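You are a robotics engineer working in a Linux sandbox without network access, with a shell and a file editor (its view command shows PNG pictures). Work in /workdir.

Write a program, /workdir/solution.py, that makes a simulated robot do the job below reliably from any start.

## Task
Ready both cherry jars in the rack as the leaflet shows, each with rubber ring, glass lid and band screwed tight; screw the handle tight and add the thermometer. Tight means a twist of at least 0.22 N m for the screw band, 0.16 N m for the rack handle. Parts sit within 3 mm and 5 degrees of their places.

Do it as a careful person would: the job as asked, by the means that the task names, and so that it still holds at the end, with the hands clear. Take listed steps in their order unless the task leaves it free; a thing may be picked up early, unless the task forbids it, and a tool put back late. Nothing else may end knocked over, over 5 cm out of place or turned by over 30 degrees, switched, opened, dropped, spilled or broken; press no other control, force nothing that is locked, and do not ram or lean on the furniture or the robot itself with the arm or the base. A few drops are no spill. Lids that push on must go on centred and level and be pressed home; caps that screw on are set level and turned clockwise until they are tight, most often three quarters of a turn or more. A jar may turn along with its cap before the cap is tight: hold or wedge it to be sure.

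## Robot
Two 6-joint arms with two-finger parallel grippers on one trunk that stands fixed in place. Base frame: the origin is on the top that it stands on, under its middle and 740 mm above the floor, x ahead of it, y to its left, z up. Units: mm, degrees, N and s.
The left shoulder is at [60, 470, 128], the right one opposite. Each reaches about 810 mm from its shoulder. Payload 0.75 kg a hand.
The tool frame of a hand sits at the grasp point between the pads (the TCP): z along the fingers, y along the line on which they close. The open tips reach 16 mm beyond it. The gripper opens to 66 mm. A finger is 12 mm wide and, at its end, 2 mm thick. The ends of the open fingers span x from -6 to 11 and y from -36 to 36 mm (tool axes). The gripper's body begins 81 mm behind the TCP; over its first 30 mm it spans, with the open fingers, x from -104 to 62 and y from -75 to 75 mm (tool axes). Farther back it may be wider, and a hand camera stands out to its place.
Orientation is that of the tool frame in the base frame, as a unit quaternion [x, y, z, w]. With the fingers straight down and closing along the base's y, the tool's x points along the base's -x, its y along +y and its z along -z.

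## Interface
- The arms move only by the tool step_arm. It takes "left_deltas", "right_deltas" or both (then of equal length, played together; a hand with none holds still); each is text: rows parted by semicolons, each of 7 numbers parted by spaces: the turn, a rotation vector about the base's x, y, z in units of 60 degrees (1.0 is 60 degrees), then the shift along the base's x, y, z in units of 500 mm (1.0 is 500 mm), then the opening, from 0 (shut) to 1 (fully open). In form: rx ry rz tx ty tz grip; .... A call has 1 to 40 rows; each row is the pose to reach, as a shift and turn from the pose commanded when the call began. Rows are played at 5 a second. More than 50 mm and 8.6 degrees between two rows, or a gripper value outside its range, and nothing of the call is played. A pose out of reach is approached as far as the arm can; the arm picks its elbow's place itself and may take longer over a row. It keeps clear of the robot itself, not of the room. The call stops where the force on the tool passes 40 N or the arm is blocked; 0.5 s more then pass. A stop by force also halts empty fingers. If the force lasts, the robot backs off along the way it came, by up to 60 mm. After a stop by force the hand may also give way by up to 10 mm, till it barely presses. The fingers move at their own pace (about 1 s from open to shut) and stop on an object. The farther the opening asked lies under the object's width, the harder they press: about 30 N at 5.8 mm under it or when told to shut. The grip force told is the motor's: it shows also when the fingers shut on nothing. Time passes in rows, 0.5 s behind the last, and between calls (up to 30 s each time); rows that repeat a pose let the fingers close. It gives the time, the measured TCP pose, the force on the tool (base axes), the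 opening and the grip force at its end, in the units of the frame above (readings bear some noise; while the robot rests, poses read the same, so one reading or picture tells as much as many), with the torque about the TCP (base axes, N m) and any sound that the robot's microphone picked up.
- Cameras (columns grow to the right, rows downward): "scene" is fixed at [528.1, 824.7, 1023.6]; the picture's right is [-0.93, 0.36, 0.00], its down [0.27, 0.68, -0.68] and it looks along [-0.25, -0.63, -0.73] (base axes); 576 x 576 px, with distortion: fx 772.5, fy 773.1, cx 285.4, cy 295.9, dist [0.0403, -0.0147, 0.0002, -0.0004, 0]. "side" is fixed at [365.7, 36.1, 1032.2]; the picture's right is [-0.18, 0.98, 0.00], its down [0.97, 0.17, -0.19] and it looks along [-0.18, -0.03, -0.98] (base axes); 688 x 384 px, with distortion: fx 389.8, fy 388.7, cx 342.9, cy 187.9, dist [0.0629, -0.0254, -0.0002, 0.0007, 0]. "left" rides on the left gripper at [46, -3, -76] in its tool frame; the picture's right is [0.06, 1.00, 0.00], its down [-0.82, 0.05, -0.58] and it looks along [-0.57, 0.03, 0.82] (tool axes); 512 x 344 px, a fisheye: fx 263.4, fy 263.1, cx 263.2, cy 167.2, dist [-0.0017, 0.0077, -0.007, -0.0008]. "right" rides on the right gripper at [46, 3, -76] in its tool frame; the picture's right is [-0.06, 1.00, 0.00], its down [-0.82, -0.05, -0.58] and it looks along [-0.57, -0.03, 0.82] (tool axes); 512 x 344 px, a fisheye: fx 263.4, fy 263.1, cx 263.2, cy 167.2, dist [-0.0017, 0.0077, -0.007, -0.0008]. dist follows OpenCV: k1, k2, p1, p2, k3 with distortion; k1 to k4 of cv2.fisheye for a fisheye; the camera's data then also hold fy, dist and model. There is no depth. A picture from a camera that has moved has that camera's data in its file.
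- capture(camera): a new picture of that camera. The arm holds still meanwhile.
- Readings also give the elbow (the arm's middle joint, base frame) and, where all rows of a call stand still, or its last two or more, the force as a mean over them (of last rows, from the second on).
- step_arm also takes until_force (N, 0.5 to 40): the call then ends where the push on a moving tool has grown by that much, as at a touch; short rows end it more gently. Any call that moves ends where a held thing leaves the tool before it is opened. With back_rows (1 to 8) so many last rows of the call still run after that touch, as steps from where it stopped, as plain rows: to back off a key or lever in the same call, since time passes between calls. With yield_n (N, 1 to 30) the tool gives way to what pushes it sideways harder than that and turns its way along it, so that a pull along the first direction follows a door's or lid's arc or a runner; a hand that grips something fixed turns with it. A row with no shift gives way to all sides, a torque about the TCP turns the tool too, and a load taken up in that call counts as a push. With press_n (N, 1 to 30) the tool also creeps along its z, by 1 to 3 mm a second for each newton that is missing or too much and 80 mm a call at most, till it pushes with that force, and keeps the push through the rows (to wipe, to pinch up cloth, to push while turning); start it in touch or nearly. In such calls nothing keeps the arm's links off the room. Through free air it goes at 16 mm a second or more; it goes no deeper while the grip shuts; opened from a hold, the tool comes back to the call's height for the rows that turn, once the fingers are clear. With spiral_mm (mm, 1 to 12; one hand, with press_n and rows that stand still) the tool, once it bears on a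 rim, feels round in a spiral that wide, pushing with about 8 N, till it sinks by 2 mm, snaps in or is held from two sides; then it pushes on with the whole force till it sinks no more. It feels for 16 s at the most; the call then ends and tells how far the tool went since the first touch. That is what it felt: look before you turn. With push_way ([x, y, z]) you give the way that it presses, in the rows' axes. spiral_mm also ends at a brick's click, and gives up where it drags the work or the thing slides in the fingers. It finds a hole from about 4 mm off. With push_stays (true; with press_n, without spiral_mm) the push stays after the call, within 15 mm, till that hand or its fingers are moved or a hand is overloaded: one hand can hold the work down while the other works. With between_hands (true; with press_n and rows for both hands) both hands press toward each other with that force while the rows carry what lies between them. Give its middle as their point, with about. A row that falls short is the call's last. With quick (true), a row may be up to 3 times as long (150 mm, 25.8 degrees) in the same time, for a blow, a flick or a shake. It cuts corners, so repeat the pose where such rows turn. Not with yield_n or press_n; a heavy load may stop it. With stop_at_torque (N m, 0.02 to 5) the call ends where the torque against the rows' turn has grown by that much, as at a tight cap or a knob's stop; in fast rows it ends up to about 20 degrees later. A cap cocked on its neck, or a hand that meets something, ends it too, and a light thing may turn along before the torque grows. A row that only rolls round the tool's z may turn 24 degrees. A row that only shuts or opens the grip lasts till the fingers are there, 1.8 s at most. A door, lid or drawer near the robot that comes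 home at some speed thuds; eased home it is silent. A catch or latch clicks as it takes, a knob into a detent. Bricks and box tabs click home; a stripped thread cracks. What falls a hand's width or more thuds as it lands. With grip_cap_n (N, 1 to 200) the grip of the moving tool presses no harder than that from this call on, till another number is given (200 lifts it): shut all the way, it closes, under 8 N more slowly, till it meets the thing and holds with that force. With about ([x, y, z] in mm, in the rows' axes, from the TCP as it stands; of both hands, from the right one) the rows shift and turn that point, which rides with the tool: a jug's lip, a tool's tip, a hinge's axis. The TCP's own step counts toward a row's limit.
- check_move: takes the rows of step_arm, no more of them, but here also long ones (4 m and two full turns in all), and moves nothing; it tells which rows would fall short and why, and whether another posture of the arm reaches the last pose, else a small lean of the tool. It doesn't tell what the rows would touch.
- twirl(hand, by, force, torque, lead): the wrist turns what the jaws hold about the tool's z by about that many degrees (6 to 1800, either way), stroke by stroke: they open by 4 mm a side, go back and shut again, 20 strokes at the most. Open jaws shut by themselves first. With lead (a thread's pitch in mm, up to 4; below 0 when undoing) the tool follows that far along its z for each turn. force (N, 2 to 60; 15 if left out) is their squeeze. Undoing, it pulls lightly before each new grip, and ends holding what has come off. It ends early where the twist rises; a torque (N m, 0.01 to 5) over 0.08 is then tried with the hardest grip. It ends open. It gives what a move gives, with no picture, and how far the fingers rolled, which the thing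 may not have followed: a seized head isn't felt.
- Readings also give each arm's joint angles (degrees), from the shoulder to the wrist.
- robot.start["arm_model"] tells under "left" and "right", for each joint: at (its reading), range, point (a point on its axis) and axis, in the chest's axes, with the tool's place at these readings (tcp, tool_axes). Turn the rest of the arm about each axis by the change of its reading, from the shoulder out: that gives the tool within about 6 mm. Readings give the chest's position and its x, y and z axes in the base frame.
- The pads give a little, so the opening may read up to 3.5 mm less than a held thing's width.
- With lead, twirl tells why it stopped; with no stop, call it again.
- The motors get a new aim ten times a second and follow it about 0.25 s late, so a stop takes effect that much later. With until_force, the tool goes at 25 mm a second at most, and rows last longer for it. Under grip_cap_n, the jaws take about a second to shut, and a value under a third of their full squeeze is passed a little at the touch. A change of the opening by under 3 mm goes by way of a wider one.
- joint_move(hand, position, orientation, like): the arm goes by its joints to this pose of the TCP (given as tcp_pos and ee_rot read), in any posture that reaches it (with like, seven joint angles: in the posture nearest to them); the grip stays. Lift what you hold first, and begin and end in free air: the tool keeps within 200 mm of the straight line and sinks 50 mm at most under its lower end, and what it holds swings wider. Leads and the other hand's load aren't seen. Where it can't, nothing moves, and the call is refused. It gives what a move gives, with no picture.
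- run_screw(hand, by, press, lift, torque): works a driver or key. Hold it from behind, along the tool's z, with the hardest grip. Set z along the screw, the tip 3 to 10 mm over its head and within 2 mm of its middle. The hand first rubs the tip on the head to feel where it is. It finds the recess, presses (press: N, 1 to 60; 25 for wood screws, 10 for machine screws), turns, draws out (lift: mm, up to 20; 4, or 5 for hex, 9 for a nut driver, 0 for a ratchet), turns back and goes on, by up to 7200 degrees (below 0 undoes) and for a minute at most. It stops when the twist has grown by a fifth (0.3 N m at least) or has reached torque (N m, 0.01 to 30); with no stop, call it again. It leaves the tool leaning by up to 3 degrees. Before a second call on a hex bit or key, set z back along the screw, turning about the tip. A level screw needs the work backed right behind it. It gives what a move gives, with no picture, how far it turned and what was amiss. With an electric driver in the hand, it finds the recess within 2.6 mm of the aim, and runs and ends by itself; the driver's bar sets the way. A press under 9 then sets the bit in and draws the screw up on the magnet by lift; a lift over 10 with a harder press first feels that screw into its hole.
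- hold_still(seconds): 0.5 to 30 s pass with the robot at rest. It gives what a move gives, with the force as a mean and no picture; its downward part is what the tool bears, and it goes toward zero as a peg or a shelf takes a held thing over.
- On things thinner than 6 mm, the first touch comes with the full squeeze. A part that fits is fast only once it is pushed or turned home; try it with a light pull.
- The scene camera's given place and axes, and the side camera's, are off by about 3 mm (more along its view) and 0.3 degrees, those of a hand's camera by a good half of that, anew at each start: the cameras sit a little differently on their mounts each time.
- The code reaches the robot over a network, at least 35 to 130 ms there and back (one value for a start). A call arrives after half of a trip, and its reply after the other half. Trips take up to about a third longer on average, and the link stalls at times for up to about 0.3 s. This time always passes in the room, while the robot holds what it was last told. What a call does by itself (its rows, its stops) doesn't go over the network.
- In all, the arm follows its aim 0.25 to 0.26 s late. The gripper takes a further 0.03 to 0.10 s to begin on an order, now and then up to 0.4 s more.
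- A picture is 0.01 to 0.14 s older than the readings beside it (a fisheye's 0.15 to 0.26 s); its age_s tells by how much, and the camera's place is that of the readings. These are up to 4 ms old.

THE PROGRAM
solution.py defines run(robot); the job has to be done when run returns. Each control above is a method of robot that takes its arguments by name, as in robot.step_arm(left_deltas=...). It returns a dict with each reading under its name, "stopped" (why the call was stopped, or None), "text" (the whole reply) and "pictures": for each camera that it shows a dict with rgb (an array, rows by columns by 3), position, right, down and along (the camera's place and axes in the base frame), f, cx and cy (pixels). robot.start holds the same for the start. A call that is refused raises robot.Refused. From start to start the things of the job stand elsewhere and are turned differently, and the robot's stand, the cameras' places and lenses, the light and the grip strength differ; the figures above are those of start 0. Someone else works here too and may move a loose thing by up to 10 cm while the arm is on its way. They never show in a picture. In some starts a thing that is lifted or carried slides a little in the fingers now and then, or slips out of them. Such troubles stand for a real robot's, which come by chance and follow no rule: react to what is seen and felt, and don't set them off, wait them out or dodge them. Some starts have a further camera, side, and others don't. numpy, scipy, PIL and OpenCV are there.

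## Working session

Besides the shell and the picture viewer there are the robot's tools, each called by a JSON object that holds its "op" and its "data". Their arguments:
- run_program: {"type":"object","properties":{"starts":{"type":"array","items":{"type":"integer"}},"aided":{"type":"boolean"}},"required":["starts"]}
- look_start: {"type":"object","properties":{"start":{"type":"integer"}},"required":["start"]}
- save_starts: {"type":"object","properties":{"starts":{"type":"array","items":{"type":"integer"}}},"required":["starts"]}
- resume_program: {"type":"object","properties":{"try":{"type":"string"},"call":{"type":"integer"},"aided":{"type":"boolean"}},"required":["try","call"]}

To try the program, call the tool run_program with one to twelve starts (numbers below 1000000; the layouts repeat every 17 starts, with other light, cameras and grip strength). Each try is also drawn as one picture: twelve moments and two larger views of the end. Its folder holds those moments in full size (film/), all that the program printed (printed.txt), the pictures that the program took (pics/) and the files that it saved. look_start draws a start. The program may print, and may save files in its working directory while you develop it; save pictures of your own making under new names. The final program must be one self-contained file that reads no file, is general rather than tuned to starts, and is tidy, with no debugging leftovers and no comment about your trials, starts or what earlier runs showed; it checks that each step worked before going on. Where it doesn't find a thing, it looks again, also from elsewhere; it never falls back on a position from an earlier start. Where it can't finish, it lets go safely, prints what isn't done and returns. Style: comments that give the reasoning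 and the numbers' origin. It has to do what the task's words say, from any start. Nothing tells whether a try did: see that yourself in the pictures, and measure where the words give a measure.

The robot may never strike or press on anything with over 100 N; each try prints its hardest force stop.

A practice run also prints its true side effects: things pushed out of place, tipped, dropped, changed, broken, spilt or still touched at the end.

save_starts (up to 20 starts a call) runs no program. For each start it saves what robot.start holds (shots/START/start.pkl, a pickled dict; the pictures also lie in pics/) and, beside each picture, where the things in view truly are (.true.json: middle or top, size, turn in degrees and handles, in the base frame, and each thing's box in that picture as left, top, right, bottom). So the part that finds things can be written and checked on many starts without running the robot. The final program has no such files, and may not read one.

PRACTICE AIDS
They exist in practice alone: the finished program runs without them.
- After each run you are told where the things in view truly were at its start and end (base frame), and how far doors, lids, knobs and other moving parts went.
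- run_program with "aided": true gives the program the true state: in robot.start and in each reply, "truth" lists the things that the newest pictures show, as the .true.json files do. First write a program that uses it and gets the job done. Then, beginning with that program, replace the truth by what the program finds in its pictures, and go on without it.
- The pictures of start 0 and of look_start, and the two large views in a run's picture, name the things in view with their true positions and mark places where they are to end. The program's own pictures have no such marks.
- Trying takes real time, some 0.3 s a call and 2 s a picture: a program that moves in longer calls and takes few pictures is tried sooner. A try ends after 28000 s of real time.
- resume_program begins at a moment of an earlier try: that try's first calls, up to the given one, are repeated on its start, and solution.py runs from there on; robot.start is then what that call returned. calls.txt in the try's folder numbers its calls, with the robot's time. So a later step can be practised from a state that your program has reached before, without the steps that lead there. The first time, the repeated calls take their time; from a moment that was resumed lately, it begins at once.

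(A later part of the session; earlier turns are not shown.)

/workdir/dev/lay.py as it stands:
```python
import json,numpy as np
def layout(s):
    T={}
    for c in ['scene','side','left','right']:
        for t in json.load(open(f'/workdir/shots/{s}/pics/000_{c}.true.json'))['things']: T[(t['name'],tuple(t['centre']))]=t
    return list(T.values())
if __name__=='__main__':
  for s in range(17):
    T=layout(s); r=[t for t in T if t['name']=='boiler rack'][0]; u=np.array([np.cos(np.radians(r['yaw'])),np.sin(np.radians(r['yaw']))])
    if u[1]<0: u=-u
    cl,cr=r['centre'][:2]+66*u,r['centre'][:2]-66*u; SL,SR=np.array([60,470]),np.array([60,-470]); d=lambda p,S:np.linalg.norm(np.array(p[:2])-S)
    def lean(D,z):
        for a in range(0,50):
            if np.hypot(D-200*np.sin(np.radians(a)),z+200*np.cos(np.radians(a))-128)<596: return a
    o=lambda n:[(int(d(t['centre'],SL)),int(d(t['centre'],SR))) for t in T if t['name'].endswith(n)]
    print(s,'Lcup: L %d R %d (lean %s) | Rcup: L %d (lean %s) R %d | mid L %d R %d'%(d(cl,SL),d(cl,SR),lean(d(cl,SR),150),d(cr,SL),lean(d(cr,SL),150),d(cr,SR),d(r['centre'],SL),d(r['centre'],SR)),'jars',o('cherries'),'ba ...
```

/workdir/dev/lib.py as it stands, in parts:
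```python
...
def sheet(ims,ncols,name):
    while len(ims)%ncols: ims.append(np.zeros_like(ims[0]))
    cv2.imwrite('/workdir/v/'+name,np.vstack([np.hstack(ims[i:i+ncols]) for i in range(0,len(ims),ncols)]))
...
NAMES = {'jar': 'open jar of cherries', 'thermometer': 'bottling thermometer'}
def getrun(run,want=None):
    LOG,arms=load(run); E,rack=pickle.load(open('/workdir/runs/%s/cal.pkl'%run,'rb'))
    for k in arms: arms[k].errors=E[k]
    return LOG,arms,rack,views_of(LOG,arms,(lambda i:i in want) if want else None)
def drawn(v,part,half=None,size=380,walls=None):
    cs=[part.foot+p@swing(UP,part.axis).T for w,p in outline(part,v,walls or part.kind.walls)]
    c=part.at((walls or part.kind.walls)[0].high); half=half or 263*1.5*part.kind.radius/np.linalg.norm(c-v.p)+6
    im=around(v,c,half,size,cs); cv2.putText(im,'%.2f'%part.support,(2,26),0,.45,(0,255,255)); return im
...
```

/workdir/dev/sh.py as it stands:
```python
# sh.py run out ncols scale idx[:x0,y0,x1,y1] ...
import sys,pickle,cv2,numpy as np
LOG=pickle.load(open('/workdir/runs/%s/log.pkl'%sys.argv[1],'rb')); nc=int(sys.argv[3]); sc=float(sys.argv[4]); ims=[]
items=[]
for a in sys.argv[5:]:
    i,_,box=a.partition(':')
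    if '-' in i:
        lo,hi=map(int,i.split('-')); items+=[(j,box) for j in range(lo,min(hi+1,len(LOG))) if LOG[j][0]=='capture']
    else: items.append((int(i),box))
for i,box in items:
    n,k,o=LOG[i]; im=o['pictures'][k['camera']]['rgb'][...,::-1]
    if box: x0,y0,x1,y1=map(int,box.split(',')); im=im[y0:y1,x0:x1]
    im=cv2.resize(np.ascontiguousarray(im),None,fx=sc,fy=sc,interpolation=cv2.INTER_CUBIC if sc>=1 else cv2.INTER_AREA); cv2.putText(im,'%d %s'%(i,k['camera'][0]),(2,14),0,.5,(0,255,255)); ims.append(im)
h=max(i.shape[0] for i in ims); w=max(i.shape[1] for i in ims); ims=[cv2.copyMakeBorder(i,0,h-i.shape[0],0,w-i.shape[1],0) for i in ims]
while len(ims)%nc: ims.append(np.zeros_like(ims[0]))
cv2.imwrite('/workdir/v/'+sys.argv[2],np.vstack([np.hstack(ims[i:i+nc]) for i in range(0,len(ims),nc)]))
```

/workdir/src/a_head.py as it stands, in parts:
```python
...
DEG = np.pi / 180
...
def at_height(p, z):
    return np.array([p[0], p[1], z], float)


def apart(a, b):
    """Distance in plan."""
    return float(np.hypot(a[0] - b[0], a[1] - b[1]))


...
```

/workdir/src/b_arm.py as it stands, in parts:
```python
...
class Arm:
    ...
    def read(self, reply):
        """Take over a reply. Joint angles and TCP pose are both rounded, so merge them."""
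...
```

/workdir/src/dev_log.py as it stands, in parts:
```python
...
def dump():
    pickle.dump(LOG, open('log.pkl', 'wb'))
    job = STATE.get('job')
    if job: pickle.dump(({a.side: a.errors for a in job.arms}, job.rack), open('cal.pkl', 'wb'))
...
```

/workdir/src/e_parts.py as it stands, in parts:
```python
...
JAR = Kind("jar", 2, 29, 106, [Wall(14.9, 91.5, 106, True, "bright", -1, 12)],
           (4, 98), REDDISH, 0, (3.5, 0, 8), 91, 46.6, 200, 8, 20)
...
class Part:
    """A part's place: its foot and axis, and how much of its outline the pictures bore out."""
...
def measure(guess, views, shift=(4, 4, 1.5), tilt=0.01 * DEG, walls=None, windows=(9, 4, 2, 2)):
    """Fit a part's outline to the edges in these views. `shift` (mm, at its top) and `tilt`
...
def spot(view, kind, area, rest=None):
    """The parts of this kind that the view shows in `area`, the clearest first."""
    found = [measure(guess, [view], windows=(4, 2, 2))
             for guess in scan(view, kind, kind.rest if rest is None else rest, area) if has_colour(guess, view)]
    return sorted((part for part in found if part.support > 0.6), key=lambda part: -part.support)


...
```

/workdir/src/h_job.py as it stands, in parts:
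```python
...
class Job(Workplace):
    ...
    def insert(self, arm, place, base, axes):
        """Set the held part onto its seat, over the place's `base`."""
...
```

```bash
cd /workdir && cut -c1-200 runs/018_start2/dev.txt | grep -v TEXT
```

```text
4 ===== mid 1.5 [186.39 -77.44 135.89] [72.19 12.19 91.93 -0.13 75.92 -0.12] [ 1.    1.   -1.    2.49  1.    1.  ]
20 == 4 0.05
20     x [-1.2 -1.1 -1.  -1.1 -1.6 -1.2 -1.5 -0.7 -1.1 -1.4 -2.1 -1.7 -1.7 -2.5 -2.7 -2.2]
20     y [ 0.5  1.2  0.8  0.7  0.2  0.6  0.4  0.4 -0.  -0.5 -0.7 -0.2 -0.8 -0.9 -1.7 -1.6]
20     z [ 0.4 -0.3 -0.1 -0.1 -0.3 -0.3 -0.4 -0.6 -0.7 -0.8 -0.8 -0.9 -1.  -1.  -1.6 -1.7]
20     Fy [-6.2  0.4 -0.4 -4.7 -7.   0.3 -1.6  2.8 -3.8  2.4 -3.1  1.2 -2.7  2.1  0.6  0.4]
20     Fz [-2.4  1.4  2.4 -1.2 -2.3  2.4  0.3  3.  -1.2  1.8 -1.4  1.8  0.   1.7  1.   0.1]
40 == 4 -0.05
40     x [-0.3 -0.5 -0.3  0.6  0.2 -0.   0.2  1.2  0.9  0.7  1.   1.1  0.6  0.8  0.8  1.6  1.4  1.7  1.6  2.3]
40     y [ 0.   0.3  0.3 -0.2 -0.   0.2  0.3  1.7  1.8  1.9  1.9  2.1  2.4  2.3  2.5  2.3  2.5  2.5  2.7  4.2]
40     z [-0.1 -0.1 -0.2 -0.1  0.   0.   0.   0.2  0.1  0.2  0.1  0.1 -0.  -0.   0.1  0.   0.   0.1  0.1  0.2]
40     Fy [-1.1 -0.1  0.3 -5.8 -3.4 -4.2 -3.4 -2.5 -1.3 -0.6 -1.3 -1.4  0.  -5.5  0.4 -4.9 -4.  -5.5 -3.6 -2.3]
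40     Fz [ 1.6 -0.1  1.  -2.5 -0.6 -1.   0.2  0.   1.6  1.1  1.2 -0.2  0.3 -2.1  1.  -1.6 -0.3 -0.8 -0.3  0. ]
54 == 3 0.05
54     x [-0.4 -1.4 -1.1 -1.3 -1.2 -1.5 -1.3 -1.7 -1.9 -2.2 -2.2 -3.  -3.1 -3.3]
54     y [0.3 0.1 0.1 0.3 0.2 0.3 0.3 0.4 0.5 0.6 0.8 0.2 0.3 0.4]
54     z [-0.1 -0.1 -0.1 -0.3 -0.4 -0.4 -0.4 -0.4 -0.6 -0.6 -0.6 -0.6 -0.6 -0.5]
54     Fy [ 2.8 -3.9 -1.3  1.5  0.5 -0.2 -4.6  1.6  1.3 -3.  -0.4 -0.7 -2.4 -2.1]
54     Fz [ 2.5 -0.3 -0.1  1.7  1.7 -0.5 -0.7  0.7  1.7 -0.1  1.1  0.2  0.3 -0.7]
74 == 1 0.2
74     x [-0.1  0.1 -0.4 -0.   0.1 -0.3  0.4  0.2  0.1 -0.3  0.5  0.2  0.7  1.   0.5  0.4  0.5 -0.3  0.1 -0.2]
74     y [-0.1 -0.3 -0.   0.3  0.6  1.   0.9  1.   0.5  1.1  1.   0.9  0.8  0.9  1.5  0.8  1.3  1.5  1.2  0.9]
74     z [  0.3   0.2  -2.   -3.7  -4.2  -4.8  -5.8  -7.9  -9.8 -10.6 -12.  -15.8 -16.  -16.1 -18.6 -20.4 -20.7 -23.8 -24.  -27.2]
74     Fy [-4.9 -6.  -6.  -3.7 -4.6 -3.3 -0.2 -0.5 -5.8 -1.3  0.1 -4.2 -3.9 -0.2  1.4 -0.8  0.1 -4.3 -1.3 -1.8]
74     Fz [-1.1 -1.1  0.   0.7 -0.8  1.2  3.1  1.4 -0.8  1.6  1.1 -0.8  1.2  1.6  2.8  1.4  2.5 -0.1  2.4  1.2]
77 ===== mid 6 [184.93 -77.94 135.7 ] [72.29 11.87 92.42  0.02 75.51  0.02] [ 1.  1. -1.  1.  1.  1.]
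93 == 4 0.05
93     x [-0.2 -0.5 -0.8 -0.6 -0.8 -1.3 -1.9 -2.1 -2.1 -2.1 -1.7 -1.3 -1.8 -2.  -2.3 -2. ]
93     y [-0.2  0.  -0.4 -0.  -0.1 -0.1 -0.4  0.1 -0.4 -0.4 -0.5 -0.8 -1.3 -1.7 -1.5 -1.4]
93     z [ 0.1  0.3  0.3  0.3  0.4  0.2  0.1  0.  -0.1 -0.1 -0.2 -0.1 -0.2 -0.2 -0.2 -0.3]
93     Fy [-4.5 -3.9 -6.8 -2.3 -3.5 -0.8 -2.4 -1.2 -3.1 -3.2  0.6  2.6 -2.1 -2.6  1.1  1.9]
93     Fz [ 0.4 -0.7 -3.  -0.3  0.2  1.3  0.5 -0.6  0.1 -0.5  1.6  2.6  0.2  0.6  0.7  2.2]
113 == 4 -0.05
113     x [ 0.2 -0.4 -0.2 -0.5  0.1 -0.2  0.6  0.6  1.7  1.2  1.6  1.4  0.9  1.   0.8  1.1  0.7  1.4  1.   2.3]
113     y [0.  0.5 0.5 0.3 0.1 0.4 0.3 0.4 0.3 0.6 0.7 1.8 2.2 2.1 2.2 2.2 2.4 2.2 2.5 3.4]
113     z [-0.1 -0.2 -0.3 -0.4 -0.3 -0.2 -0.2 -0.2 -0.1 -0.1  0.  -0.1 -0.3 -0.4 -0.3 -0.4 -0.4 -0.1 -0.1 -0.2]
113     Fy [ 1.2  2.  -0.5  0.5 -4.6 -3.5 -3.5 -2.  -5.8 -2.8 -5.7  1.7  2.9 -2.3 -0.9 -3.2 -3.1 -4.7 -3.1  1.1]
113     Fz [ 1.2  0.6  1.2  1.2 -1.1 -0.6 -1.6  1.  -1.2  0.1 -1.7  1.5  1.9 -0.4  0.5 -0.2 -0.1 -1.3 -0.7  2.2]
127 == 3 0.05
127     x [-0.5 -0.9 -1.5 -1.5 -1.8 -2.1 -1.7 -2.1 -2.3 -2.6 -2.9 -3.  -3.2 -2.6]
127     y [ 0.1  0.3  0.7 -0.1 -0.   0.4  0.1  0.4  0.6  0.7  0.6  0.7  0.8  0.8]
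127     z [-0.2 -0.4 -0.6 -0.6 -0.6 -0.6 -0.4 -0.2 -0.1 -0.2 -0.1 -0.1 -0.1 -0.1]
127     Fy [ 2.   2.1  2.5 -3.2 -0.1 -4.6 -6.6 -6.7 -0.7 -2.  -3.6 -0.2 -2.1 -5.3]
127     Fz [ 1.2  1.7  1.4 -1.5  0.7 -1.7 -2.6 -2.4  2.2  0.9 -0.5  0.4 -1.  -1.4]
147 == 1 0.2
147     x [-0.6 -0.8 -0.1 -0.4 -0.4 -0.7 -0.8 -0.6 -0.6 -0.6 -0.3 -0.4 -0.8 -1.  -0.9 -1.2 -0.9 -1.1 -1.  -0.7]
147     y [ 0.2  0.  -0.1  0.4  1.   0.9  0.5  1.1  1.3  0.8  0.6  0.8  1.2  1.2  1.   0.9  1.1  0.9  1.   1. ]
147     z [ -0.    0.   -1.   -2.3  -3.7  -6.6  -8.6  -9.8 -10.2 -11.8 -12.6 -13.9 -15.1 -17.2 -17.5 -20.4 -21.1 -23.6 -23.7 -26.9]
147     Fy [-0.2 -5.1 -3.8 -3.1 -3.5 -5.1 -7.2 -1.  -3.9 -2.6 -3.8 -3.5  0.3 -3.2 -1.1 -1.2 -1.  -0.1 -0.9 -2.7]
147     Fz [ 1.  -1.4 -0.3  0.6  1.1 -0.1 -2.3  1.   0.1 -0.4  0.4  0.9  2.2  0.4  1.8  1.8  1.   1.6  2.3  0.4]
150 ===== far 1.5 [185.67 122.05 113.71] [78.   48.62 36.19  0.02 83.08 -0.32] [ 1.    1.   -1.   -1.07  1.    1.  ]
166 == 4 0.05
166     x [-0.5  0.3 -0.  -0.2  0.4 -0.2 -0.6 -0.5 -0.6 -0.4 -0.5 -0.6 -0.5 -0.7 -1.1 -1.1]
166     y [ 0.7  0.6  0.8  0.8 -0.2 -0.2 -0.2 -0.4 -0.4 -1.  -1.  -1.  -1.3 -1.3 -1.2 -1.3]
166     z [ 0.3  0.8 -0.8 -1.1 -2.7 -1.5 -0.7 -2.1 -2.3  0.8  0.7 -1.7 -1.8 -1.8 -1.9 -2.1]
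166     Fy [-11.1 -15.2   4.1  -0.2  -9.4 -15.  -14.8   3.    1.9 -14.5  -5.7  -5.   -6.   -6.5   0.6   1.4]
166     Fz [-2.  -3.3  3.2  1.4 -1.8 -2.9 -3.6  1.7  0.  -3.7 -0.6 -1.1 -0.7 -1.   0.2  0.5]
186 == 4 -0.05
186     x [0.3 0.2 0.6 0.6 0.8 0.8 0.4 1.1 1.  1.2 1.2 1.  0.6 0.9 0.8 0.9 0.6 1.1 1.  1.1]
186     y [-0.1 -0.1  0.3  0.4  0.3  1.   0.5  0.5  1.3  1.3  1.6  1.   2.2  2.1  2.1  3.2  2.5  2.6  3.2  3. ]
186     z [-0.4 -2.5  0.  -0.7 -2.1 -0.1 -0.3 -0.4  1.5  1.7 -3.7 -2.2 -2.3  1.9  1.7 -2.3 -2.8 -2.9 -3.  -2.7]
186     Fy [  2.2   7.8   4.9   6.6   7.3   7.2 -10.7 -13.  -15.7 -11.4   8.1  -8.4   0.7 -12.6   5.1   7.4   8.2  -9.8 -12.3  -1.6]
186     Fz [ 2.   3.4  2.2  2.3  3.   3.5 -2.6 -2.6 -4.4 -1.9  2.3 -4.1  0.5 -2.7  2.3  3.1  2.7 -1.4 -3.3  0.5]
200 == 3 0.05
200     x [ 0.  -0.5 -0.5 -1.1 -0.6 -1.2 -1.7 -2.2 -2.2 -1.8 -2.1 -3.3 -3.4 -3.2]
200     y [ 0.4  1.   1.1  0.3  0.2  0.1  0.5 -0.2  0.5  0.3  0.5 -0.2 -0.   0.1]
200     z [ 0.1  3.1  2.8 -0.5 -1.3 -0.7 -0.3 -0.  -1.4 -1.9 -2.3 -1.2 -1.  -1. ]
200     Fy [ -5.5   5.7   2.    4.5  -7.7  -6.9  -3.7  -2.5   8.6   8.2  -3.4 -12.1   1.6  -7.3]
200     Fz [-1.5  3.   1.4  1.7 -1.5 -1.8 -0.7 -1.2  2.7  3.7 -2.2 -2.6  1.3 -1.2]
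220 == 1 0.2
220     x [-0.5 -0.4  0.4  0.1 -0.3 -0.  -0.1 -0.4 -0.3 -0.2 -0.1 -0.4 -0.4 -0.5 -0.1 -0.3 -0.7  0.3 -0.2 -0.4]
220     y [-0.3 -0.   0.7  0.6  0.7  0.5  0.8 -0.2 -0.3  0.6 -0.4 -1.2 -0.3 -0.  -0.5 -0.3  0.  -0.5 -0.7 -1. ]
220     z [  0.1   3.1  -0.1  -1.3  -2.3  -5.3  -7.7 -10.  -12.5 -14.8 -17.9 -18.6 -20.5 -23.6 -25.9 -27.9 -29.3 -30.7 -33.6 -36.2]
220     Fy [ -8.1   1.1   2.8 -11.3  -4.6 -12.6   3.5 -13.9 -13.4  -4.2   1.9  -8.3  -2.6   4.9   2.4   3.4   1.5   1.2  -0.2   5.4]
220     Fz [-1.7  1.6  2.6 -1.   0.4 -1.8  3.3 -2.4 -2.3  0.1  1.2  0.8  0.9  2.7  2.3  2.1  1.7  2.2  0.3  3. ]
223 ===== far 6 [185.48 121.14 112.8 ] [77.97 48.31 36.93  0.1  82.73 -0.21] [ 1.  1. -1. -1.  1.  1.]
239 == 4 0.05
239     x [-0.6 -1.5 -0.7 -1.2 -1.2 -1.7 -1.  -1.8 -1.1 -1.2 -1.5 -1.7 -2.  -1.5 -1.9 -2. ]
239     y [ 0.2 -0.5 -0.3 -0.  -0.1 -0.4  0.   0.  -0.7 -1.5 -1.7 -1.4 -1.6 -1.9 -1.5 -1.9]
239     z [ 0.2 -0.1  0.1  0.8  0.7 -1.3 -1.3 -1.5 -2.7 -4.4 -3.8 -3.7 -3.3 -3.  -3.1 -2.5]
239     Fy [-10.5 -12.3  -2.5 -15.6 -15.  -11.1  -8.2   4.1   1.8   0.2 -13.2 -12.3  -5.8  -1.8  -4.9  -3.2]
239     Fz [-1.4 -2.8  0.9 -3.4 -2.7 -2.9 -1.5  2.6  1.1  0.8 -2.2 -3.2 -1.4  0.7 -0.8  1. ]
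259 == 4 -0.05
259     x [0.1 0.8 0.5 0.4 0.8 0.7 1.1 0.9 0.9 0.5 1.  0.8 1.  1.1 0.6 1.1 0.9 1.5 1.  1.1]
259     y [ 0.2  1.   0.4 -0.   0.2 -0.2  0.5  1.   1.5  1.1  1.9  2.4  2.4  2.7  3.2  2.7  3.3  3.3  2.9  3.4]
259     z [ 0.1  0.4 -2.4 -4.1 -3.8 -3.6 -4.4 -2.3 -2.6 -0.7  0.7 -0.9 -0.1  0.  -0.1 -0.2 -0.1 -1.3 -3.  -2.8]
259     Fy [ -5.3   1.1   0.7  -4.7   5.3   4.4   4.6 -12.1  -3.7 -13.4 -11.8  -3.   -6.2  -7.2  -0.7 -13.3   3.4  -7.   -2.6   8.1]
259     Fz [-1.3  2.1  0.4 -2.2  1.8  2.5  0.4 -3.6 -1.1 -3.6 -2.6 -0.4 -1.6 -1.2 -0.3 -3.6  2.1 -1.5 -1.3  2.5]
273 == 3 0.05
273     x [-0.2 -0.6 -0.9 -0.8 -1.1 -1.3 -1.4 -1.8 -1.9 -2.  -2.3 -2.5 -2.5 -2.7]
273     y [-0.1 -0.1  0.3  0.1  0.3  0.1  0.1  0.7  0.7  0.7  0.7  0.2  0.3 -0.1]
273     z [ 2.6  1.2  1.2  2.2  2.2  1.7  2.9  1.   0.9  0.7  0.6  0.3 -2.6 -1.3]
273     Fy [ -4.7  -1.7   2.5 -13.7   3.7  -9.5 -13.9   0.5  -2.3  -2.7  -2.4  -8.1   9.8  -2.6]
273     Fz [-0.8 -0.6  1.4 -2.8  1.8 -1.8 -4.2  0.9 -0.4 -0.6 -0.1 -2.2  2.1 -1.3]
293 == 1 0.2
293     x [-0.1  0.1 -0.2 -0.3 -0.6 -0.3 -0.3 -0.7 -0.5 -0.1 -0.4 -0.8 -0.5 -0.7 -1.  -0.4 -0.5 -0.9 -0.4 -1.2]
293     y [ 0.   0.4  0.2  0.   0.8  0.4  0.2 -0.4  0.2  0.  -0.2  0.4 -0.  -0.3 -0.9 -1.4 -0.8 -1.2 -0.4 -1. ]
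293     z [  1.1   1.4   1.9  -0.9  -1.5  -4.6  -9.9  -9.  -10.2 -13.9 -15.5 -15.9 -21.2 -23.8 -24.4 -26.4 -26.9 -29.9 -30.3 -34.5]
293     Fy [-12.3   5.6 -14.8 -15.8  -4.3  -5.2   6.  -15.8  -3.8 -15.1 -16.2  -4.9  -3.2   5.2  -7.8  -8.2 -12.1 -14.3  -7.5  -5.8]
293     Fz [-3.6  2.7 -2.3 -2.6  0.1 -0.6  2.8 -2.8  0.7 -2.1 -2.4  1.2  0.3  2.4 -2.2 -0.3 -0.9 -1.6 -1.  -0.1]
```

```bash
cd /workdir && cat > dev/bore.py <<'E'
import sys,re; sys.path.insert(0,'/workdir/dev')
from lib import *
V=[]
for s in (0,2,4,5,7,9,10,11,13,14,15,16):
    run='015_start%d'%s; lines=open('runs/%s/dev.txt'%run).read().split('\n'); want={}
    for k,l in enumerate(lines):
        if '===== rubber ring' in l:
            m=next(x for x in lines[k:] if 'locate jar' in x); want[int(m.split()[0])]='pre'
        if 'SITS jar' in l: want[int(l.split()[0])]='sits'
    if not want: continue
    LOG,arms,rack,views=getrun(run,want)
    for i,v in views.items():
        t=min((t for t in v.truth if t['name']==NAMES['jar']),key=lambda t:apart(t['centre'],v.tcp))
        part=measure(Part(JAR,at_height(v.tcp-v.tool[:,2]*0,8)*0+[*t['centre'][:2],8]),[v],shift=(6,6,.3),windows=(16,9,4,2,2))
        if part.support<.5: part=(spot(v,JAR,(t['centre'][0]-30,t['centre'][1]-30,t['centre'][0]+30,t['centre'][1]+30),8) or [part])[0]
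        v.channels={}; V.append((s,want[i],v,part))
pickle.dump([(s,w,{k:x for k,x in v.__dict__.items() if k not in('arm','truth')},p.foot) for s,w,v,p in V],open('dev/bore.pkl','wb'))
ims=[]
for s,w,v,part in sorted(V,key=lambda x:apart(x[2].p,x[3].top)/(x[2].p-x[3].top)[2]):
    sl=np.arctan2(apart(v.p,part.top),(v.p-part.top)[2])/DEG
    free=measure(part,[v],shift=(4,4,5),windows=(3,2,2))
    print(s,w,v.i,'slant %.0f dist %.0f sup %.2f'%(sl,np.linalg.norm(v.p-part.top),part.support),'free',free.foot-part.foot,'%.2f'%free.support)
    if w=='pre': ims.append(drawn(v,part,half=50,size=380))
sheet(ims[::2]+ims[-1:],5,'a.png')
E
python3 dev/bore.py
```

```text
16 sits 211 slant 19 dist 121 sup 1.00 free [-0.01 -0.04  0.13] 1.00
9 sits 201 slant 19 dist 119 sup 1.00 free [-0.06  0.14  0.46] 1.00
7 sits 199 slant 20 dist 120 sup 1.00 free [-0.   -0.01  0.04] 1.00
5 sits 244 slant 21 dist 117 sup 1.00 free [ 0.   -0.02 -0.05] 1.00
15 sits 199 slant 21 dist 120 sup 1.00 free [ 0.03  0.1  -0.32] 1.00
14 sits 217 slant 21 dist 125 sup 1.00 free [-0.05 -0.2   0.61] 1.00
4 sits 205 slant 21 dist 119 sup 1.00 free [-0.08 -0.24  0.75] 1.00
2 sits 155 slant 21 dist 122 sup 1.00 free [-0.01 -0.04  0.1 ] 1.00
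2 pre 254 slant 21 dist 112 sup 1.00 free [-0.04 -0.13  0.39] 1.00
4 pre 210 slant 21 dist 111 sup 0.97 free [-0.05 -0.02  0.14] 0.97
15 sits 154 slant 21 dist 121 sup 1.00 free [ 0.08  0.18 -0.59] 1.00
9 pre 247 slant 21 dist 108 sup 1.00 free [-0.05  0.12  0.36] 1.00
13 sits 136 slant 21 dist 118 sup 1.00 free [ 0.   -0.   -0.02] 1.00
7 sits 153 slant 22 dist 122 sup 1.00 free [ 0.05  0.14 -0.42] 1.00
15 pre 252 slant 22 dist 112 sup 1.00 free [ 0.04  0.13 -0.4 ] 1.00
0 sits 232 slant 22 dist 120 sup 1.00 free [-0.07 -0.23  0.67] 1.00
13 sits 190 slant 22 dist 123 sup 1.00 free [-0.05 -0.17  0.52] 1.00
15 pre 202 slant 22 dist 113 sup 1.00 free [ 0.05  0.16 -0.48] 1.00
4 sits 145 slant 22 dist 112 sup 1.00 free [ 0.16 -0.2   0.69] 1.00
9 sits 155 slant 22 dist 119 sup 1.00 free [-0.15  0.53  1.54] 1.00
5 sits 165 slant 22 dist 123 sup 1.00 free [ 0.01 -0.06 -0.15] 1.00
10 sits 198 slant 22 dist 122 sup 1.00 free [-0.02  0.08  0.24] 1.00
2 pre 208 slant 23 dist 112 sup 1.00 free [-0.02 -0.08  0.21] 1.00
7 pre 249 slant 23 dist 108 sup 1.00 free [-0.02 -0.03  0.1 ] 1.00
5 pre 247 slant 23 dist 112 sup 1.00 free [-0.    0.01  0.01] 1.00
2 sits 205 slant 23 dist 124 sup 1.00 free [-0.01 -0.04  0.1 ] 1.00
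4 pre 254 slant 23 dist 111 sup 1.00 free [-0.06 -0.14  0.41] 1.00
7 pre 202 slant 24 dist 113 sup 1.00 free [ 0.04  0.14 -0.36] 1.00
9 pre 204 slant 25 dist 108 sup 1.00 free [-0.16  0.51  1.32] 1.00
14 pre 220 slant 27 dist 114 sup 1.00 free [-0.03 -0.1   0.24] 1.00
0 sits 161 slant 28 dist 115 sup 1.00 free [-0.03 -0.16  0.37] 1.00
16 sits 159 slant 30 dist 113 sup 0.97 free [ 0.13  0.67 -1.33] 1.00
10 sits 142 slant 30 dist 127 sup 1.00 free [ 0.05 -0.18 -0.36] 1.00
0 pre 235 slant 32 dist 109 sup 1.00 free [-0.   -0.01  0.02] 1.00
14 sits 153 slant 32 dist 91 sup 0.97 free [ 0.02  0.05 -0.11] 0.97
16 pre 214 slant 33 dist 111 sup 1.00 free [ 0.15  0.86 -1.53] 1.00
10 pre 201 slant 34 dist 112 sup 1.00 free [ 0.1  -0.42 -0.73] 1.00
13 pre 193 slant 48 dist 109 sup 0.53 free [ 0.68  2.94 -3.47] 0.63
```

View /workdir/v/a.png

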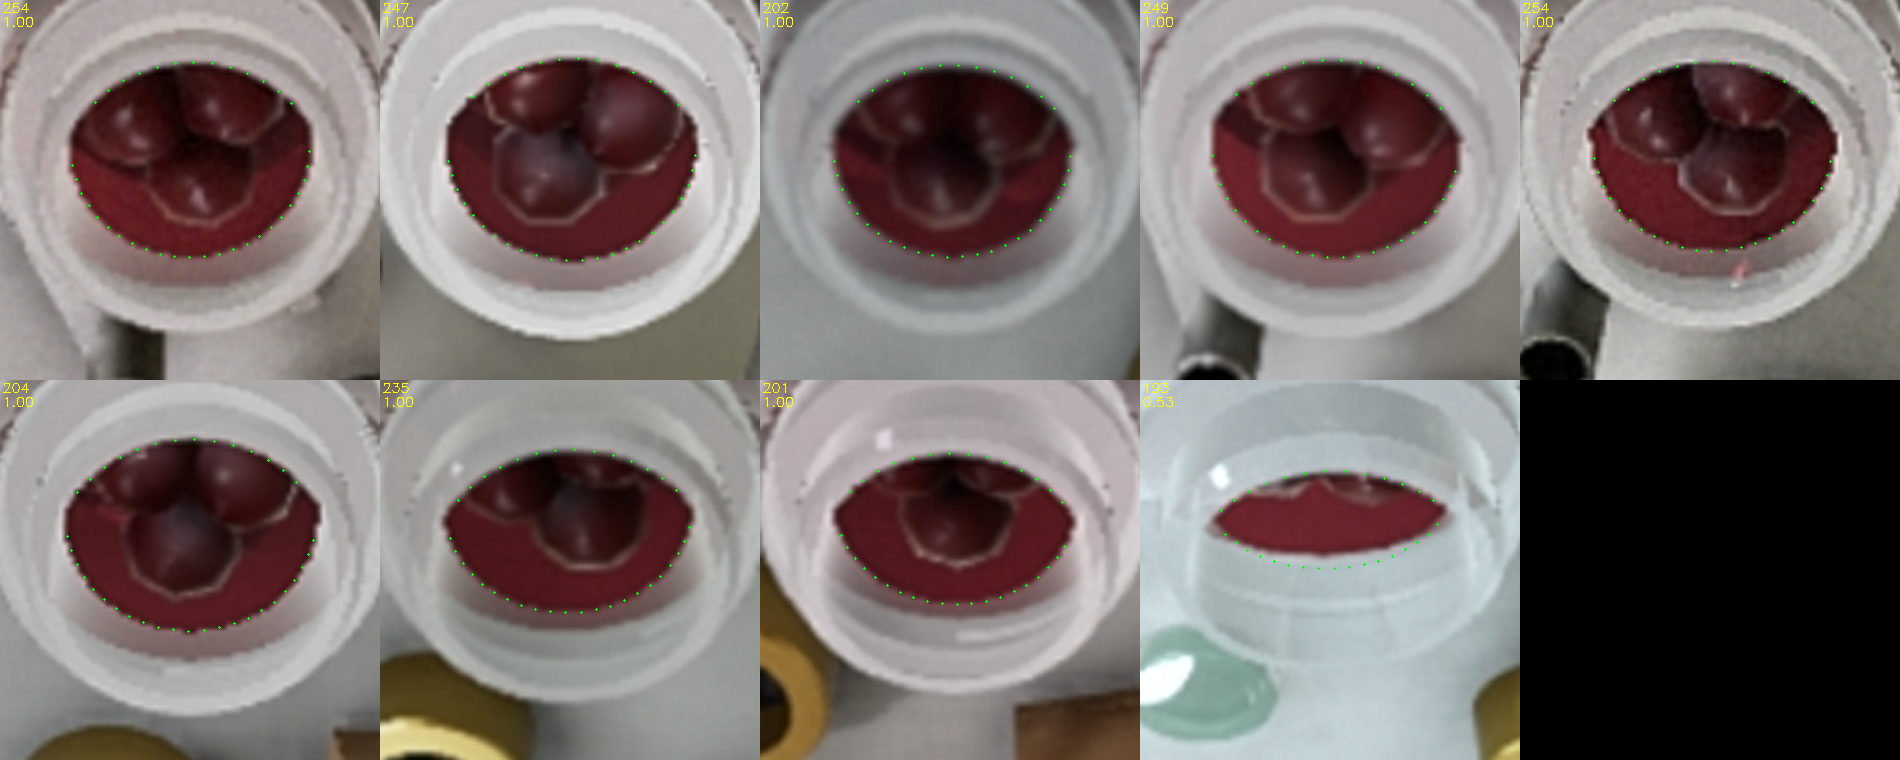

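```bash
cd /workdir && for s in 2 4 7; do echo "== $s"; awk '/##### the thermometer/{f=1} f{print}' runs/015_start$s/dev.txt | grep -v "^[0-9]*    lower" | cut -c1-175 | head -24; done;  awk '/##### the thermometer/{f=1} f{print}' runs/015_start2/dev.txt | grep lower | cut -c1-100 | tail -12
```

```text
== 2
1154 ##### the thermometer t 1560.6
1154 ===== thermometer tube left -210.25 0.0
1160 locate tube [-1.8  -6.25  0.14] 0.9 None
1160 pick thermometer [ 62.47 309.52   5.68] gap 81 heading -89
1167 close [ 65.61 310.15   7.16] 0.75 ('off', array([4.6, 0.1, 1.2]), [6.0, 158.0], 'tilt', 0)
1176 gripped 14.8 [ 0.26 -0.19 -1.28]
1181 in hand [  7.41  -2.39 156.36] [ 1.65 -2.39  2.65] top [-1.21  0.67  2.75] tilt 2.39 0.42 ('off', array([ 6.1,  1. , -2. ]), [57.0, 209.0], 'tilt', 1)
1181 locate tube [-0.44  0.12  0.15] 0.65 None
1188 inserted thermometer [ 1.21 -0.33 38.  ] ([229.0, -25.0, 124.0], [48.0, 200.0], 2, -51.0)
1189 TROUBLE the left arm finds no free way r rack [184, -24, 22] y89.0 t0 | erries [183, -89, 61] y79.0 t0 | r ring [186, 42, 106] y156.0 t0 | ss lid [183, -89, 114] y92.0 t0
1191 TROUBLE the left arm finds no free way r rack [184, -24, 22] y89.0 t0 | erries [183, -89, 61] y79.0 t0 | r ring [186, 42, 106] y156.0 t0 | ss lid [183, -89, 114] y92.0 t0
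1193 TROUBLE the left arm finds no free way r rack [184, -24, 22] y89.0 t0 | erries [183, -89, 61] y79.0 t0 | r ring [186, 42, 106] y156.0 t0 | ss lid [183, -89, 114] y92.0 t0
1195 TROUBLE the left arm finds no free way r rack [184, -24, 22] y89.0 t0 | erries [183, -89, 61] y79.0 t0 | r ring [186, 42, 106] y156.0 t0 | ss lid [183, -89, 114] y92.0 t0
1197 TROUBLE the left arm finds no free way r rack [184, -24, 22] y89.0 t0 | erries [183, -89, 61] y79.0 t0 | r ring [186, 42, 106] y156.0 t0 | ss lid [183, -89, 114] y92.0 t0
1199 TROUBLE the left arm finds no free way r rack [184, -24, 22] y89.0 t0 | erries [183, -89, 61] y79.0 t0 | r ring [186, 42, 106] y156.0 t0 | ss lid [183, -89, 114] y92.0 t0
1201 TROUBLE the left arm finds no free way r rack [184, -24, 22] y89.0 t0 | erries [183, -89, 61] y79.0 t0 | r ring [186, 42, 106] y156.0 t0 | ss lid [183, -89, 114] y92.0 t0
1203 TROUBLE the left arm finds no free way r rack [184, -24, 22] y89.0 t0 | erries [183, -89, 61] y79.0 t0 | r ring [186, 42, 106] y156.0 t0 | ss lid [183, -89, 114] y92.0 t0
1205 FAILED the thermometer the thermometer could not be fitted
== 4
1119 ##### the thermometer t 1516.2
1119 ===== thermometer tube left -28.79 6.0
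1125 locate tube [-2.67 -5.24  0.07] 0.85 None
1125 pick thermometer [ 28.27 210.76   3.03] gap 97 heading -97
1131 close [ 32.25 210.69   5.22] 0.75 ('off', array([-3.8, -0.3, -0.8]), [6.0, 158.0], 'tilt', 0)
1141 gripped 15.0 [-0.69 -0.61 -0.33]
1146 in hand [ 21.32   2.19 152.61] [ 1.57  2.19 -1.14] top [ 0.08 -0.4  -0.95] tilt 0.87 0.53 ('off', array([-5. , -0.2,  0.4]), [57.0, 209.0], 'tilt', 1)
1146 locate tube [ 3.74 -0.12  0.01] 0.54 None
1150 inserted thermometer [ 1.21  0.26 38.41] ([258.0, -28.0, 122.0], [45.0, 198.0], 1, 137.0)
1154 in hand [ 21.81   1.79 152.73] [ 0.49 -0.4   0.12] top [-0.12  0.07  0.18] tilt 1.94 0.52 ('off', array([-5.2, -0.7,  0.2]), [44.0, 197.0], 'tilt', 2)
1154 locate tube [4.15 0.23 0.07] 0.42 None
1154 inserted thermometer [-2.04  2.07 37.14] ([257.0, -27.0, 121.0], [44.0, 197.0], 2, 137.0)
1155 TROUBLE the left arm finds no free way r rack [210, -15, 22] y73.0 t0 | erries [191, -77, 61] y91.0 t0 | r ring [230, 47, 106] y108.0 t0 | ss lid [230, 47, 114] y64.0 t0 
1157 TROUBLE the left arm finds no free way r rack [210, -15, 22] y73.0 t0 | erries [191, -77, 61] y91.0 t0 | r ring [230, 47, 106] y108.0 t0 | ss lid [230, 47, 114] y64.0 t0 
1159 TROUBLE the left arm finds no free way r rack [210, -15, 22] y73.0 t0 | erries [191, -77, 61] y91.0 t0 | r ring [230, 47, 106] y108.0 t0 | ss lid [230, 47, 114] y64.0 t0 
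1161 TROUBLE the left arm finds no free way r rack [210, -15, 22] y73.0 t0 | erries [191, -77, 61] y91.0 t0 | r ring [230, 47, 106] y108.0 t0 | ss lid [230, 47, 114] y64.0 t0 
1163 TROUBLE the left arm finds no free way r rack [210, -15, 22] y73.0 t0 | erries [191, -77, 61] y91.0 t0 | r ring [230, 47, 106] y108.0 t0 | ss lid [230, 47, 114] y64.0 t0 
1165 TROUBLE the left arm finds no free way r rack [210, -15, 22] y73.0 t0 | erries [191, -77, 61] y91.0 t0 | r ring [230, 47, 106] y108.0 t0 | ss lid [230, 47, 114] y64.0 t0 
1167 TROUBLE the left arm finds no free way r rack [210, -15, 22] y73.0 t0 | erries [191, -77, 61] y91.0 t0 | r ring [230, 47, 106] y108.0 t0 | ss lid [230, 47, 114] y64.0 t0 
1169 TROUBLE the left arm finds no free way r rack [210, -15, 22] y73.0 t0 | erries [191, -77, 61] y91.0 t0 | r ring [230, 47, 106] y108.0 t0 | ss lid [230, 47, 114] y65.0 t0 
1171 FAILED the thermometer the thermometer could not be fitted
== 7
1117 ##### the thermometer t 1486.9
1117 ===== thermometer tube left -125.65 20.0
1123 locate tube [-0.91 -2.86  0.01] 0.88 None
1126 locate tube [0. 0. 0.] 0.0 None
1126    again [0. 0. 0.] 0.0
1129 locate tube [0. 0. 0.] 0.0 None
1129    again [0. 0. 0.] 0.0
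1129 TROUBLE the tube is not where it was r rack [150, -70, 22] y84.0 t0 | erries [142, -136, 61] y50.0 t0 | r ring [155, -3, 106] y167.0 t0 | ss lid [143, -136, 114] y135.0 t
1132 ===== thermometer tube left -125.65 20.0
1135 locate tube [0. 0. 0.] 0.0 None
1135    again [0. 0. 0.] 0.0
1138 locate tube [0. 0. 0.] 0.0 None
1138    again [0. 0. 0.] 0.0
1141 locate tube [0. 0. 0.] 0.0 None
1141    again [0. 0. 0.] 0.0
1141 TROUBLE the tube is not where it was r rack [150, -70, 22] y84.0 t0 | erries [142, -136, 61] y50.0 t0 | r ring [155, -3, 106] y167.0 t0 | ss lid [143, -136, 114] y135.0 t
1144 ===== thermometer tube left -125.65 20.0
1147 locate tube [0. 0. 0.] 0.0 None
1147    again [0. 0. 0.] 0.0
1150 locate tube [0. 0. 0.] 0.0 None
1150    again [0. 0. 0.] 0.0
1153 locate tube [0. 0. 0.] 0.0 None
1153    again [0. 0. 0.] 0.0
1153 TROUBLE the tube is not where it was r rack [150, -70, 22] y84.0 t0 | erries [142, -136, 61] y50.0 t0 | r ring [155, -3, 106] y167.0 t0 | ss lid [143, -136, 114] y135.0 t
1169    lower [ 1.01 -0.96  5.55] owed -2.0 [-1.  -2.   4.6]
1170    lower [ 0.69 -0.52  0.48] owed -2.0 [ 0.5 -2.9  4.1]
1171    lower [ 0.37 -1.14  8.39] owed -0.1 [ 0.8 -2.5  3.7]
1172    lower [ 0.09 -0.29  4.84] owed -2.0 [-0.8 -3.5  3.6]
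1173    lower [ 0.17 -0.8   3.05] owed -1.7 [-0.7 -3.4  2.8]
1174    lower [ 0.33 -0.55 -0.17] owed -2.0 [-0.7 -2.7  4.2]
1183    lower [-0.3   0.23  9.68] owed 0.7 [ 0.   2.3 -1.7]
1184    lower [-0.49  0.76  7.15] owed -0.1 [  3.6 -10.    4.5]
1185    lower [-0.53  1.19  0.75] owed -2.0 [  4.7 -11.8   5.1]
1186    lower [-0.49  1.11  0.87] owed -0.9 [ 0.  -2.2  0.2]
1187    lower [-0.18 -0.08  2.11] owed 2.1 [-3.5 10.6 -6.5]
1188    lower [ 1.21 -0.33  0.  ] owed 0.9 [  3.7 -10.7   4.6]
```

```bash
cd /workdir && awk '/##### the thermometer/{f=1} f{print}' runs/015_start7/dev.txt | grep -v "^[0-9]*    lower" | cut -c1-175 | tail -n +25; python3 dev/sh.py 015_start2 a.png 3 1.2 1160 1167 1181 && python3 dev/sh.py 015_start4 b.png 3 1.2 1125 1146 1154 && python3 dev/sh.py 015_start7 c.png 3 1.2 1123 1126 1129 && python3 -c "
import cv2,numpy as np
cv2.imwrite('v/a.png',np.vstack([cv2.imread('v/%s.png'%n) for n in 'abc']))"
```

```text
1156 ===== thermometer tube left -125.65 20.0
1159 locate tube [0. 0. 0.] 0.0 None
1159    again [0. 0. 0.] 0.0
1162 locate tube [0. 0. 0.] 0.0 None
1162    again [0. 0. 0.] 0.0
1165 locate tube [0. 0. 0.] 0.0 None
1165    again [0. 0. 0.] 0.0
1165 TROUBLE the tube is not where it was r rack [150, -70, 22] y84.0 t0 | erries [142, -136, 61] y50.0 t0 | r ring [155, -3, 106] y167.0 t0 | ss lid [143, -136, 114] y135.0 t
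1168 ===== thermometer tube left -125.65 20.0
1171 locate tube [-0.69 -3.37  0.03] 1.0 None
1171 pick thermometer [ 25.67 255.16   3.71] gap 84 heading -99
1177 close [ 28.26 257.56   5.18] 1.0 ('off', array([ 1.3, -0.4, -0.8]), [6.0, 158.0], 'tilt', 0)
1187 gripped 14.6 [-0.78  0.09 -0.22]
1194 in hand [ 72.36   2.28 136.93] [17.47  2.28 -8.42] top [-1.37 -0.17  0.27] tilt 8.5 0.53 ('off', array([8.6, 7. , 0.1]), [61.0, 213.0], 'tilt', 1)
1194 locate tube [0. 0. 0.] 0.0 None
1194    again [0. 0. 0.] 0.0
1199 inserted thermometer [-0.62  1.32 36.42] ([188.0, -80.0, 122.0], [45.0, 198.0], 8, 82.0)
1205 in hand [ 72.14   1.84 136.82] [-0.22 -0.43 -0.1 ] top [ 0.05 -0.06 -0.25] tilt 0.33 0.58 ('off', array([ 9. ,  7.4, -0.3]), [61.0, 214.0], 'tilt', 8)
1205 locate tube [0. 0. 0.] 0.0 None
1205    again [0. 0. 0.] 0.0
1224 inserted thermometer [ 0.24 -1.34 -1.38] ([190.0, -83.0, 84.0], [7.0, 161.0], 8, 86.0)
1226 in hand [ 79.45  -0.37 132.25] [ 7.31 -2.21 -4.57] top [-0.54  0.35 -0.01] tilt 4.14 0.49 ('off', array([10.5, 11.2, -0.9]), [7.0, 161.0], 'tilt', 8)
1231 locate tube [0. 0. 0.] 0.0 None
1231    again [0. 0. 0.] 0.0
1231 SITS thermometer False [0. 0. 0.] tilt 0.0 0.0 False ('off', array([-41.6,   4.7,  72. ]), [-3.0, 26.0], 'tilt', 93)
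1234 END r rack [150, -70, 22] y84.0 t0 | erries [142, -136, 61] y50.0 t0 | r ring [155, -3, 106] y167.0 t0 | ss lid [143, -136, 114] y135.0 t0 | erries [156, -4, 61] y117.0 t
```

View /workdir/v/a.png

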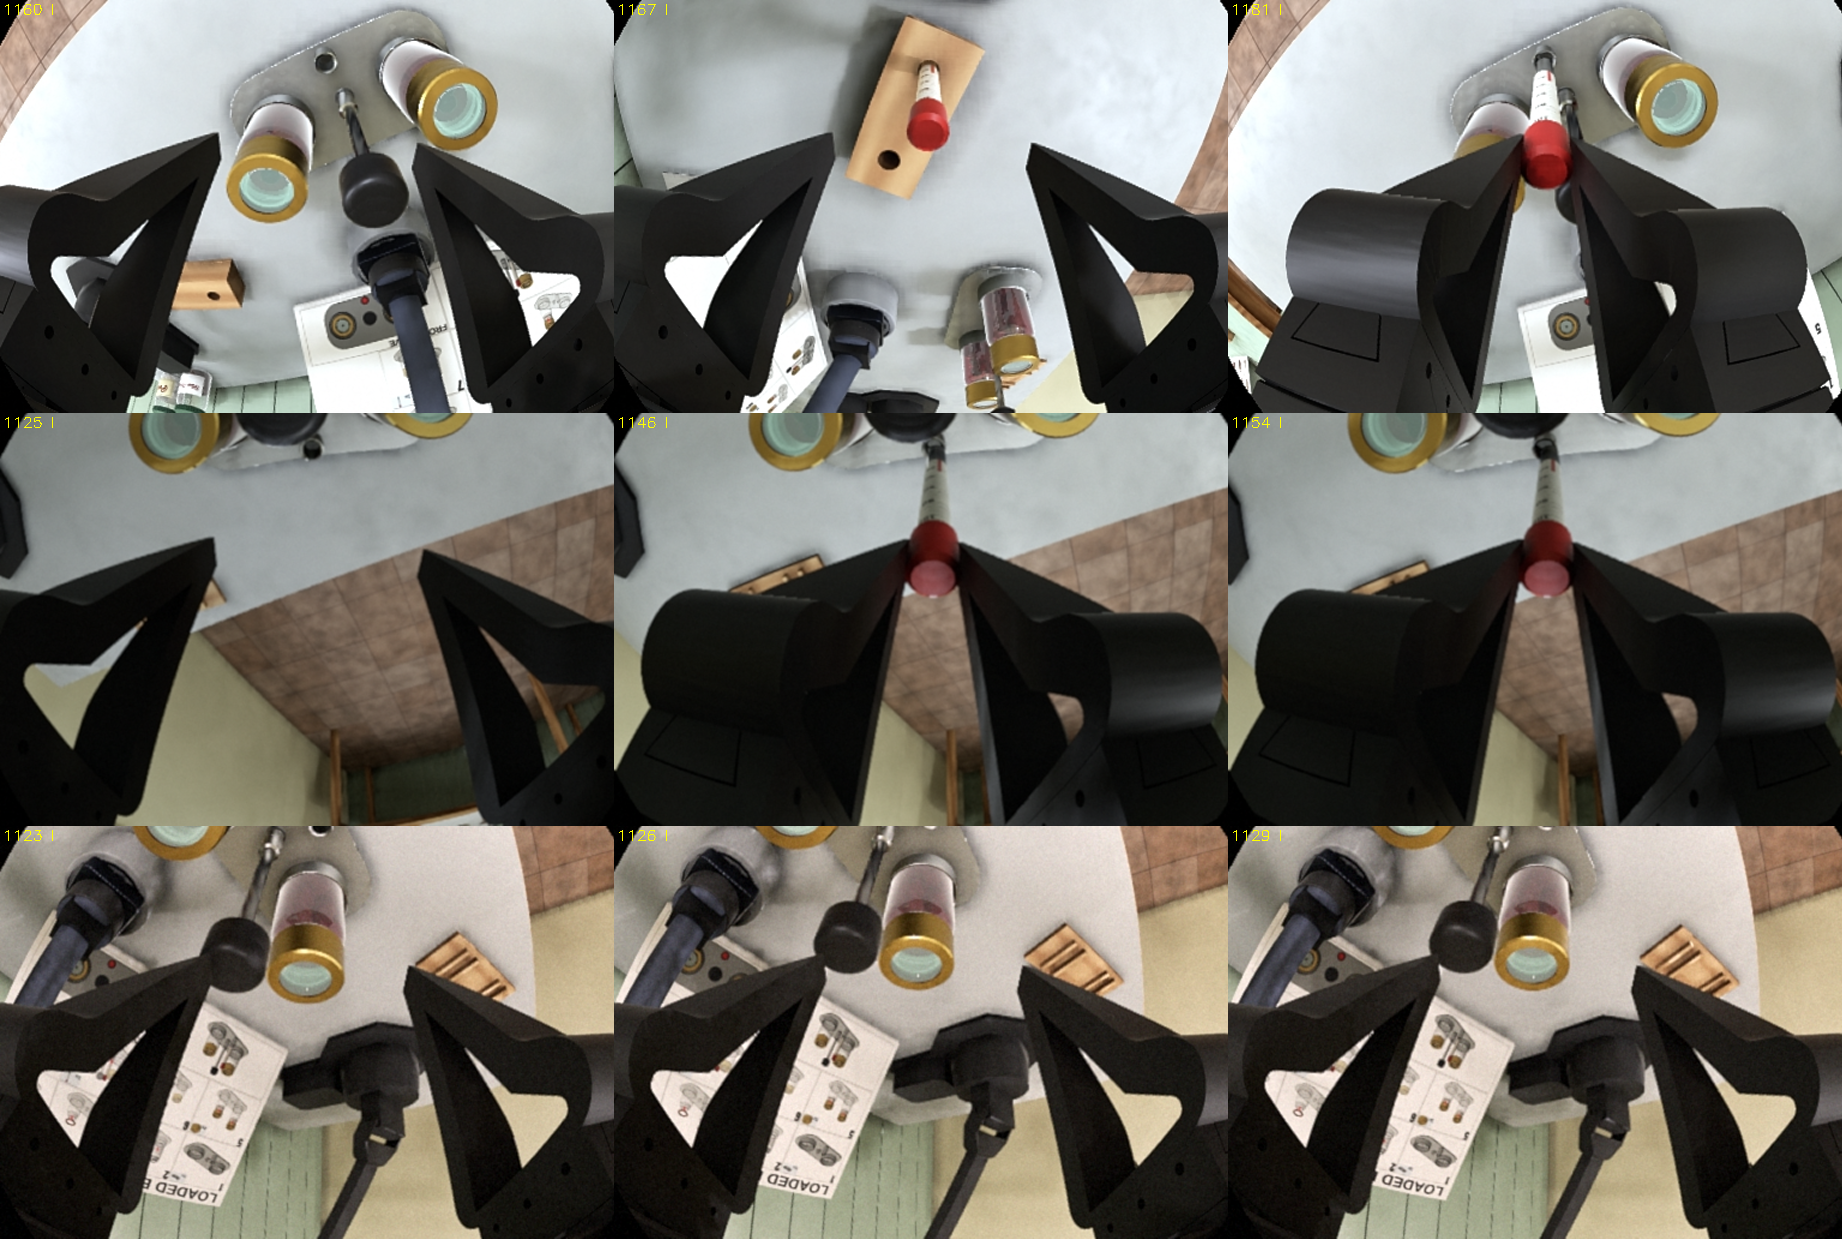

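```bash
cd /workdir && python3 dev/sh.py 015_start2 a.png 3 6 1160:240,25,300,115 1181:235,25,295,115 1167:235,40,295,130 && python3 dev/sh.py 015_start4 b.png 3 6 1125:232,0,292,90 1146:236,0,296,90 1154:236,0,296,90 && python3 -c "
import cv2,numpy as np
cv2.imwrite('v/a.png',np.hstack([cv2.imread('v/%s.png'%n) for n in 'ab']))"; python3 - <<'E'
import sys; sys.path.insert(0,'/workdir/dev')
from lay import layout
import numpy as np
for n in range(17):
    T=layout(n); rk=[t for t in T if t['name']=='boiler rack'][0]; y=np.radians(rk['yaw']); tube=np.array(rk['centre'][:2])+43.3*np.array([np.sin(y),-np.cos(y)])
    th=[t for t in T if 'thermo' in t['name']][0]['centre'][:2]; sh=np.array([60,470*np.sign(th[1])])
    print(n,'tube',tube.round(),'d %.0f'%np.linalg.norm(tube-sh),'other %.0f'%np.linalg.norm(tube-sh*[1,-1]),'th',th,'d %.0f'%np.linalg.norm(th-sh),'yaw',rk['yaw'])
E
```

```text
0 tube [183.  26.] d 461 other 511 th [18.0, 310.0] d 165 yaw 78.0
1 tube [234. -20.] d 520 other 482 th [3.0, 188.0] d 288 yaw 59.0
2 tube [229. -17.] d 516 other 483 th [61.0, 310.0] d 160 yaw 91.0
3 tube [227. -28.] d 525 other 473 th [16.0, 203.0] d 271 yaw 88.0
4 tube [255. -24.] d 532 other 486 th [36.0, 211.0] d 260 yaw 76.0
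5 tube [119.  -8.] d 466 other 481 th [217.0, -295.0] d 235 yaw -73.0
6 tube [178.   1.] d 483 other 486 th [74.0, 287.0] d 184 yaw 80.0
7 tube [195. -72.] d 558 other 421 th [27.0, 258.0] d 215 yaw 84.0
8 tube [217.   5.] d 491 other 500 th [39.0, 267.0] d 204 yaw 83.0
9 tube [128. -16.] d 459 other 491 th [293.0, -259.0] d 314 yaw -82.0
10 tube [115. -51.] d 422 other 524 th [289.0, -305.0] d 282 yaw -75.0
11 tube [214.  45.] d 452 other 538 th [43.0, 208.0] d 263 yaw 89.0
12 tube [125. -16.] d 459 other 490 th [247.0, -266.0] d 277 yaw -66.0
13 tube [231.  96.] d 411 other 591 th [39.0, 268.0] d 203 yaw 71.0
14 tube [248. -10.] d 515 other 497 th [13.0, 220.0] d 254 yaw 60.0
15 tube [217. -66.] d 558 other 433 th [-7.0, 261.0] d 219 yaw 61.0
16 tube [180.  49.] d 438 other 533 th [-12.0, 260.0] d 222 yaw 95.0
```

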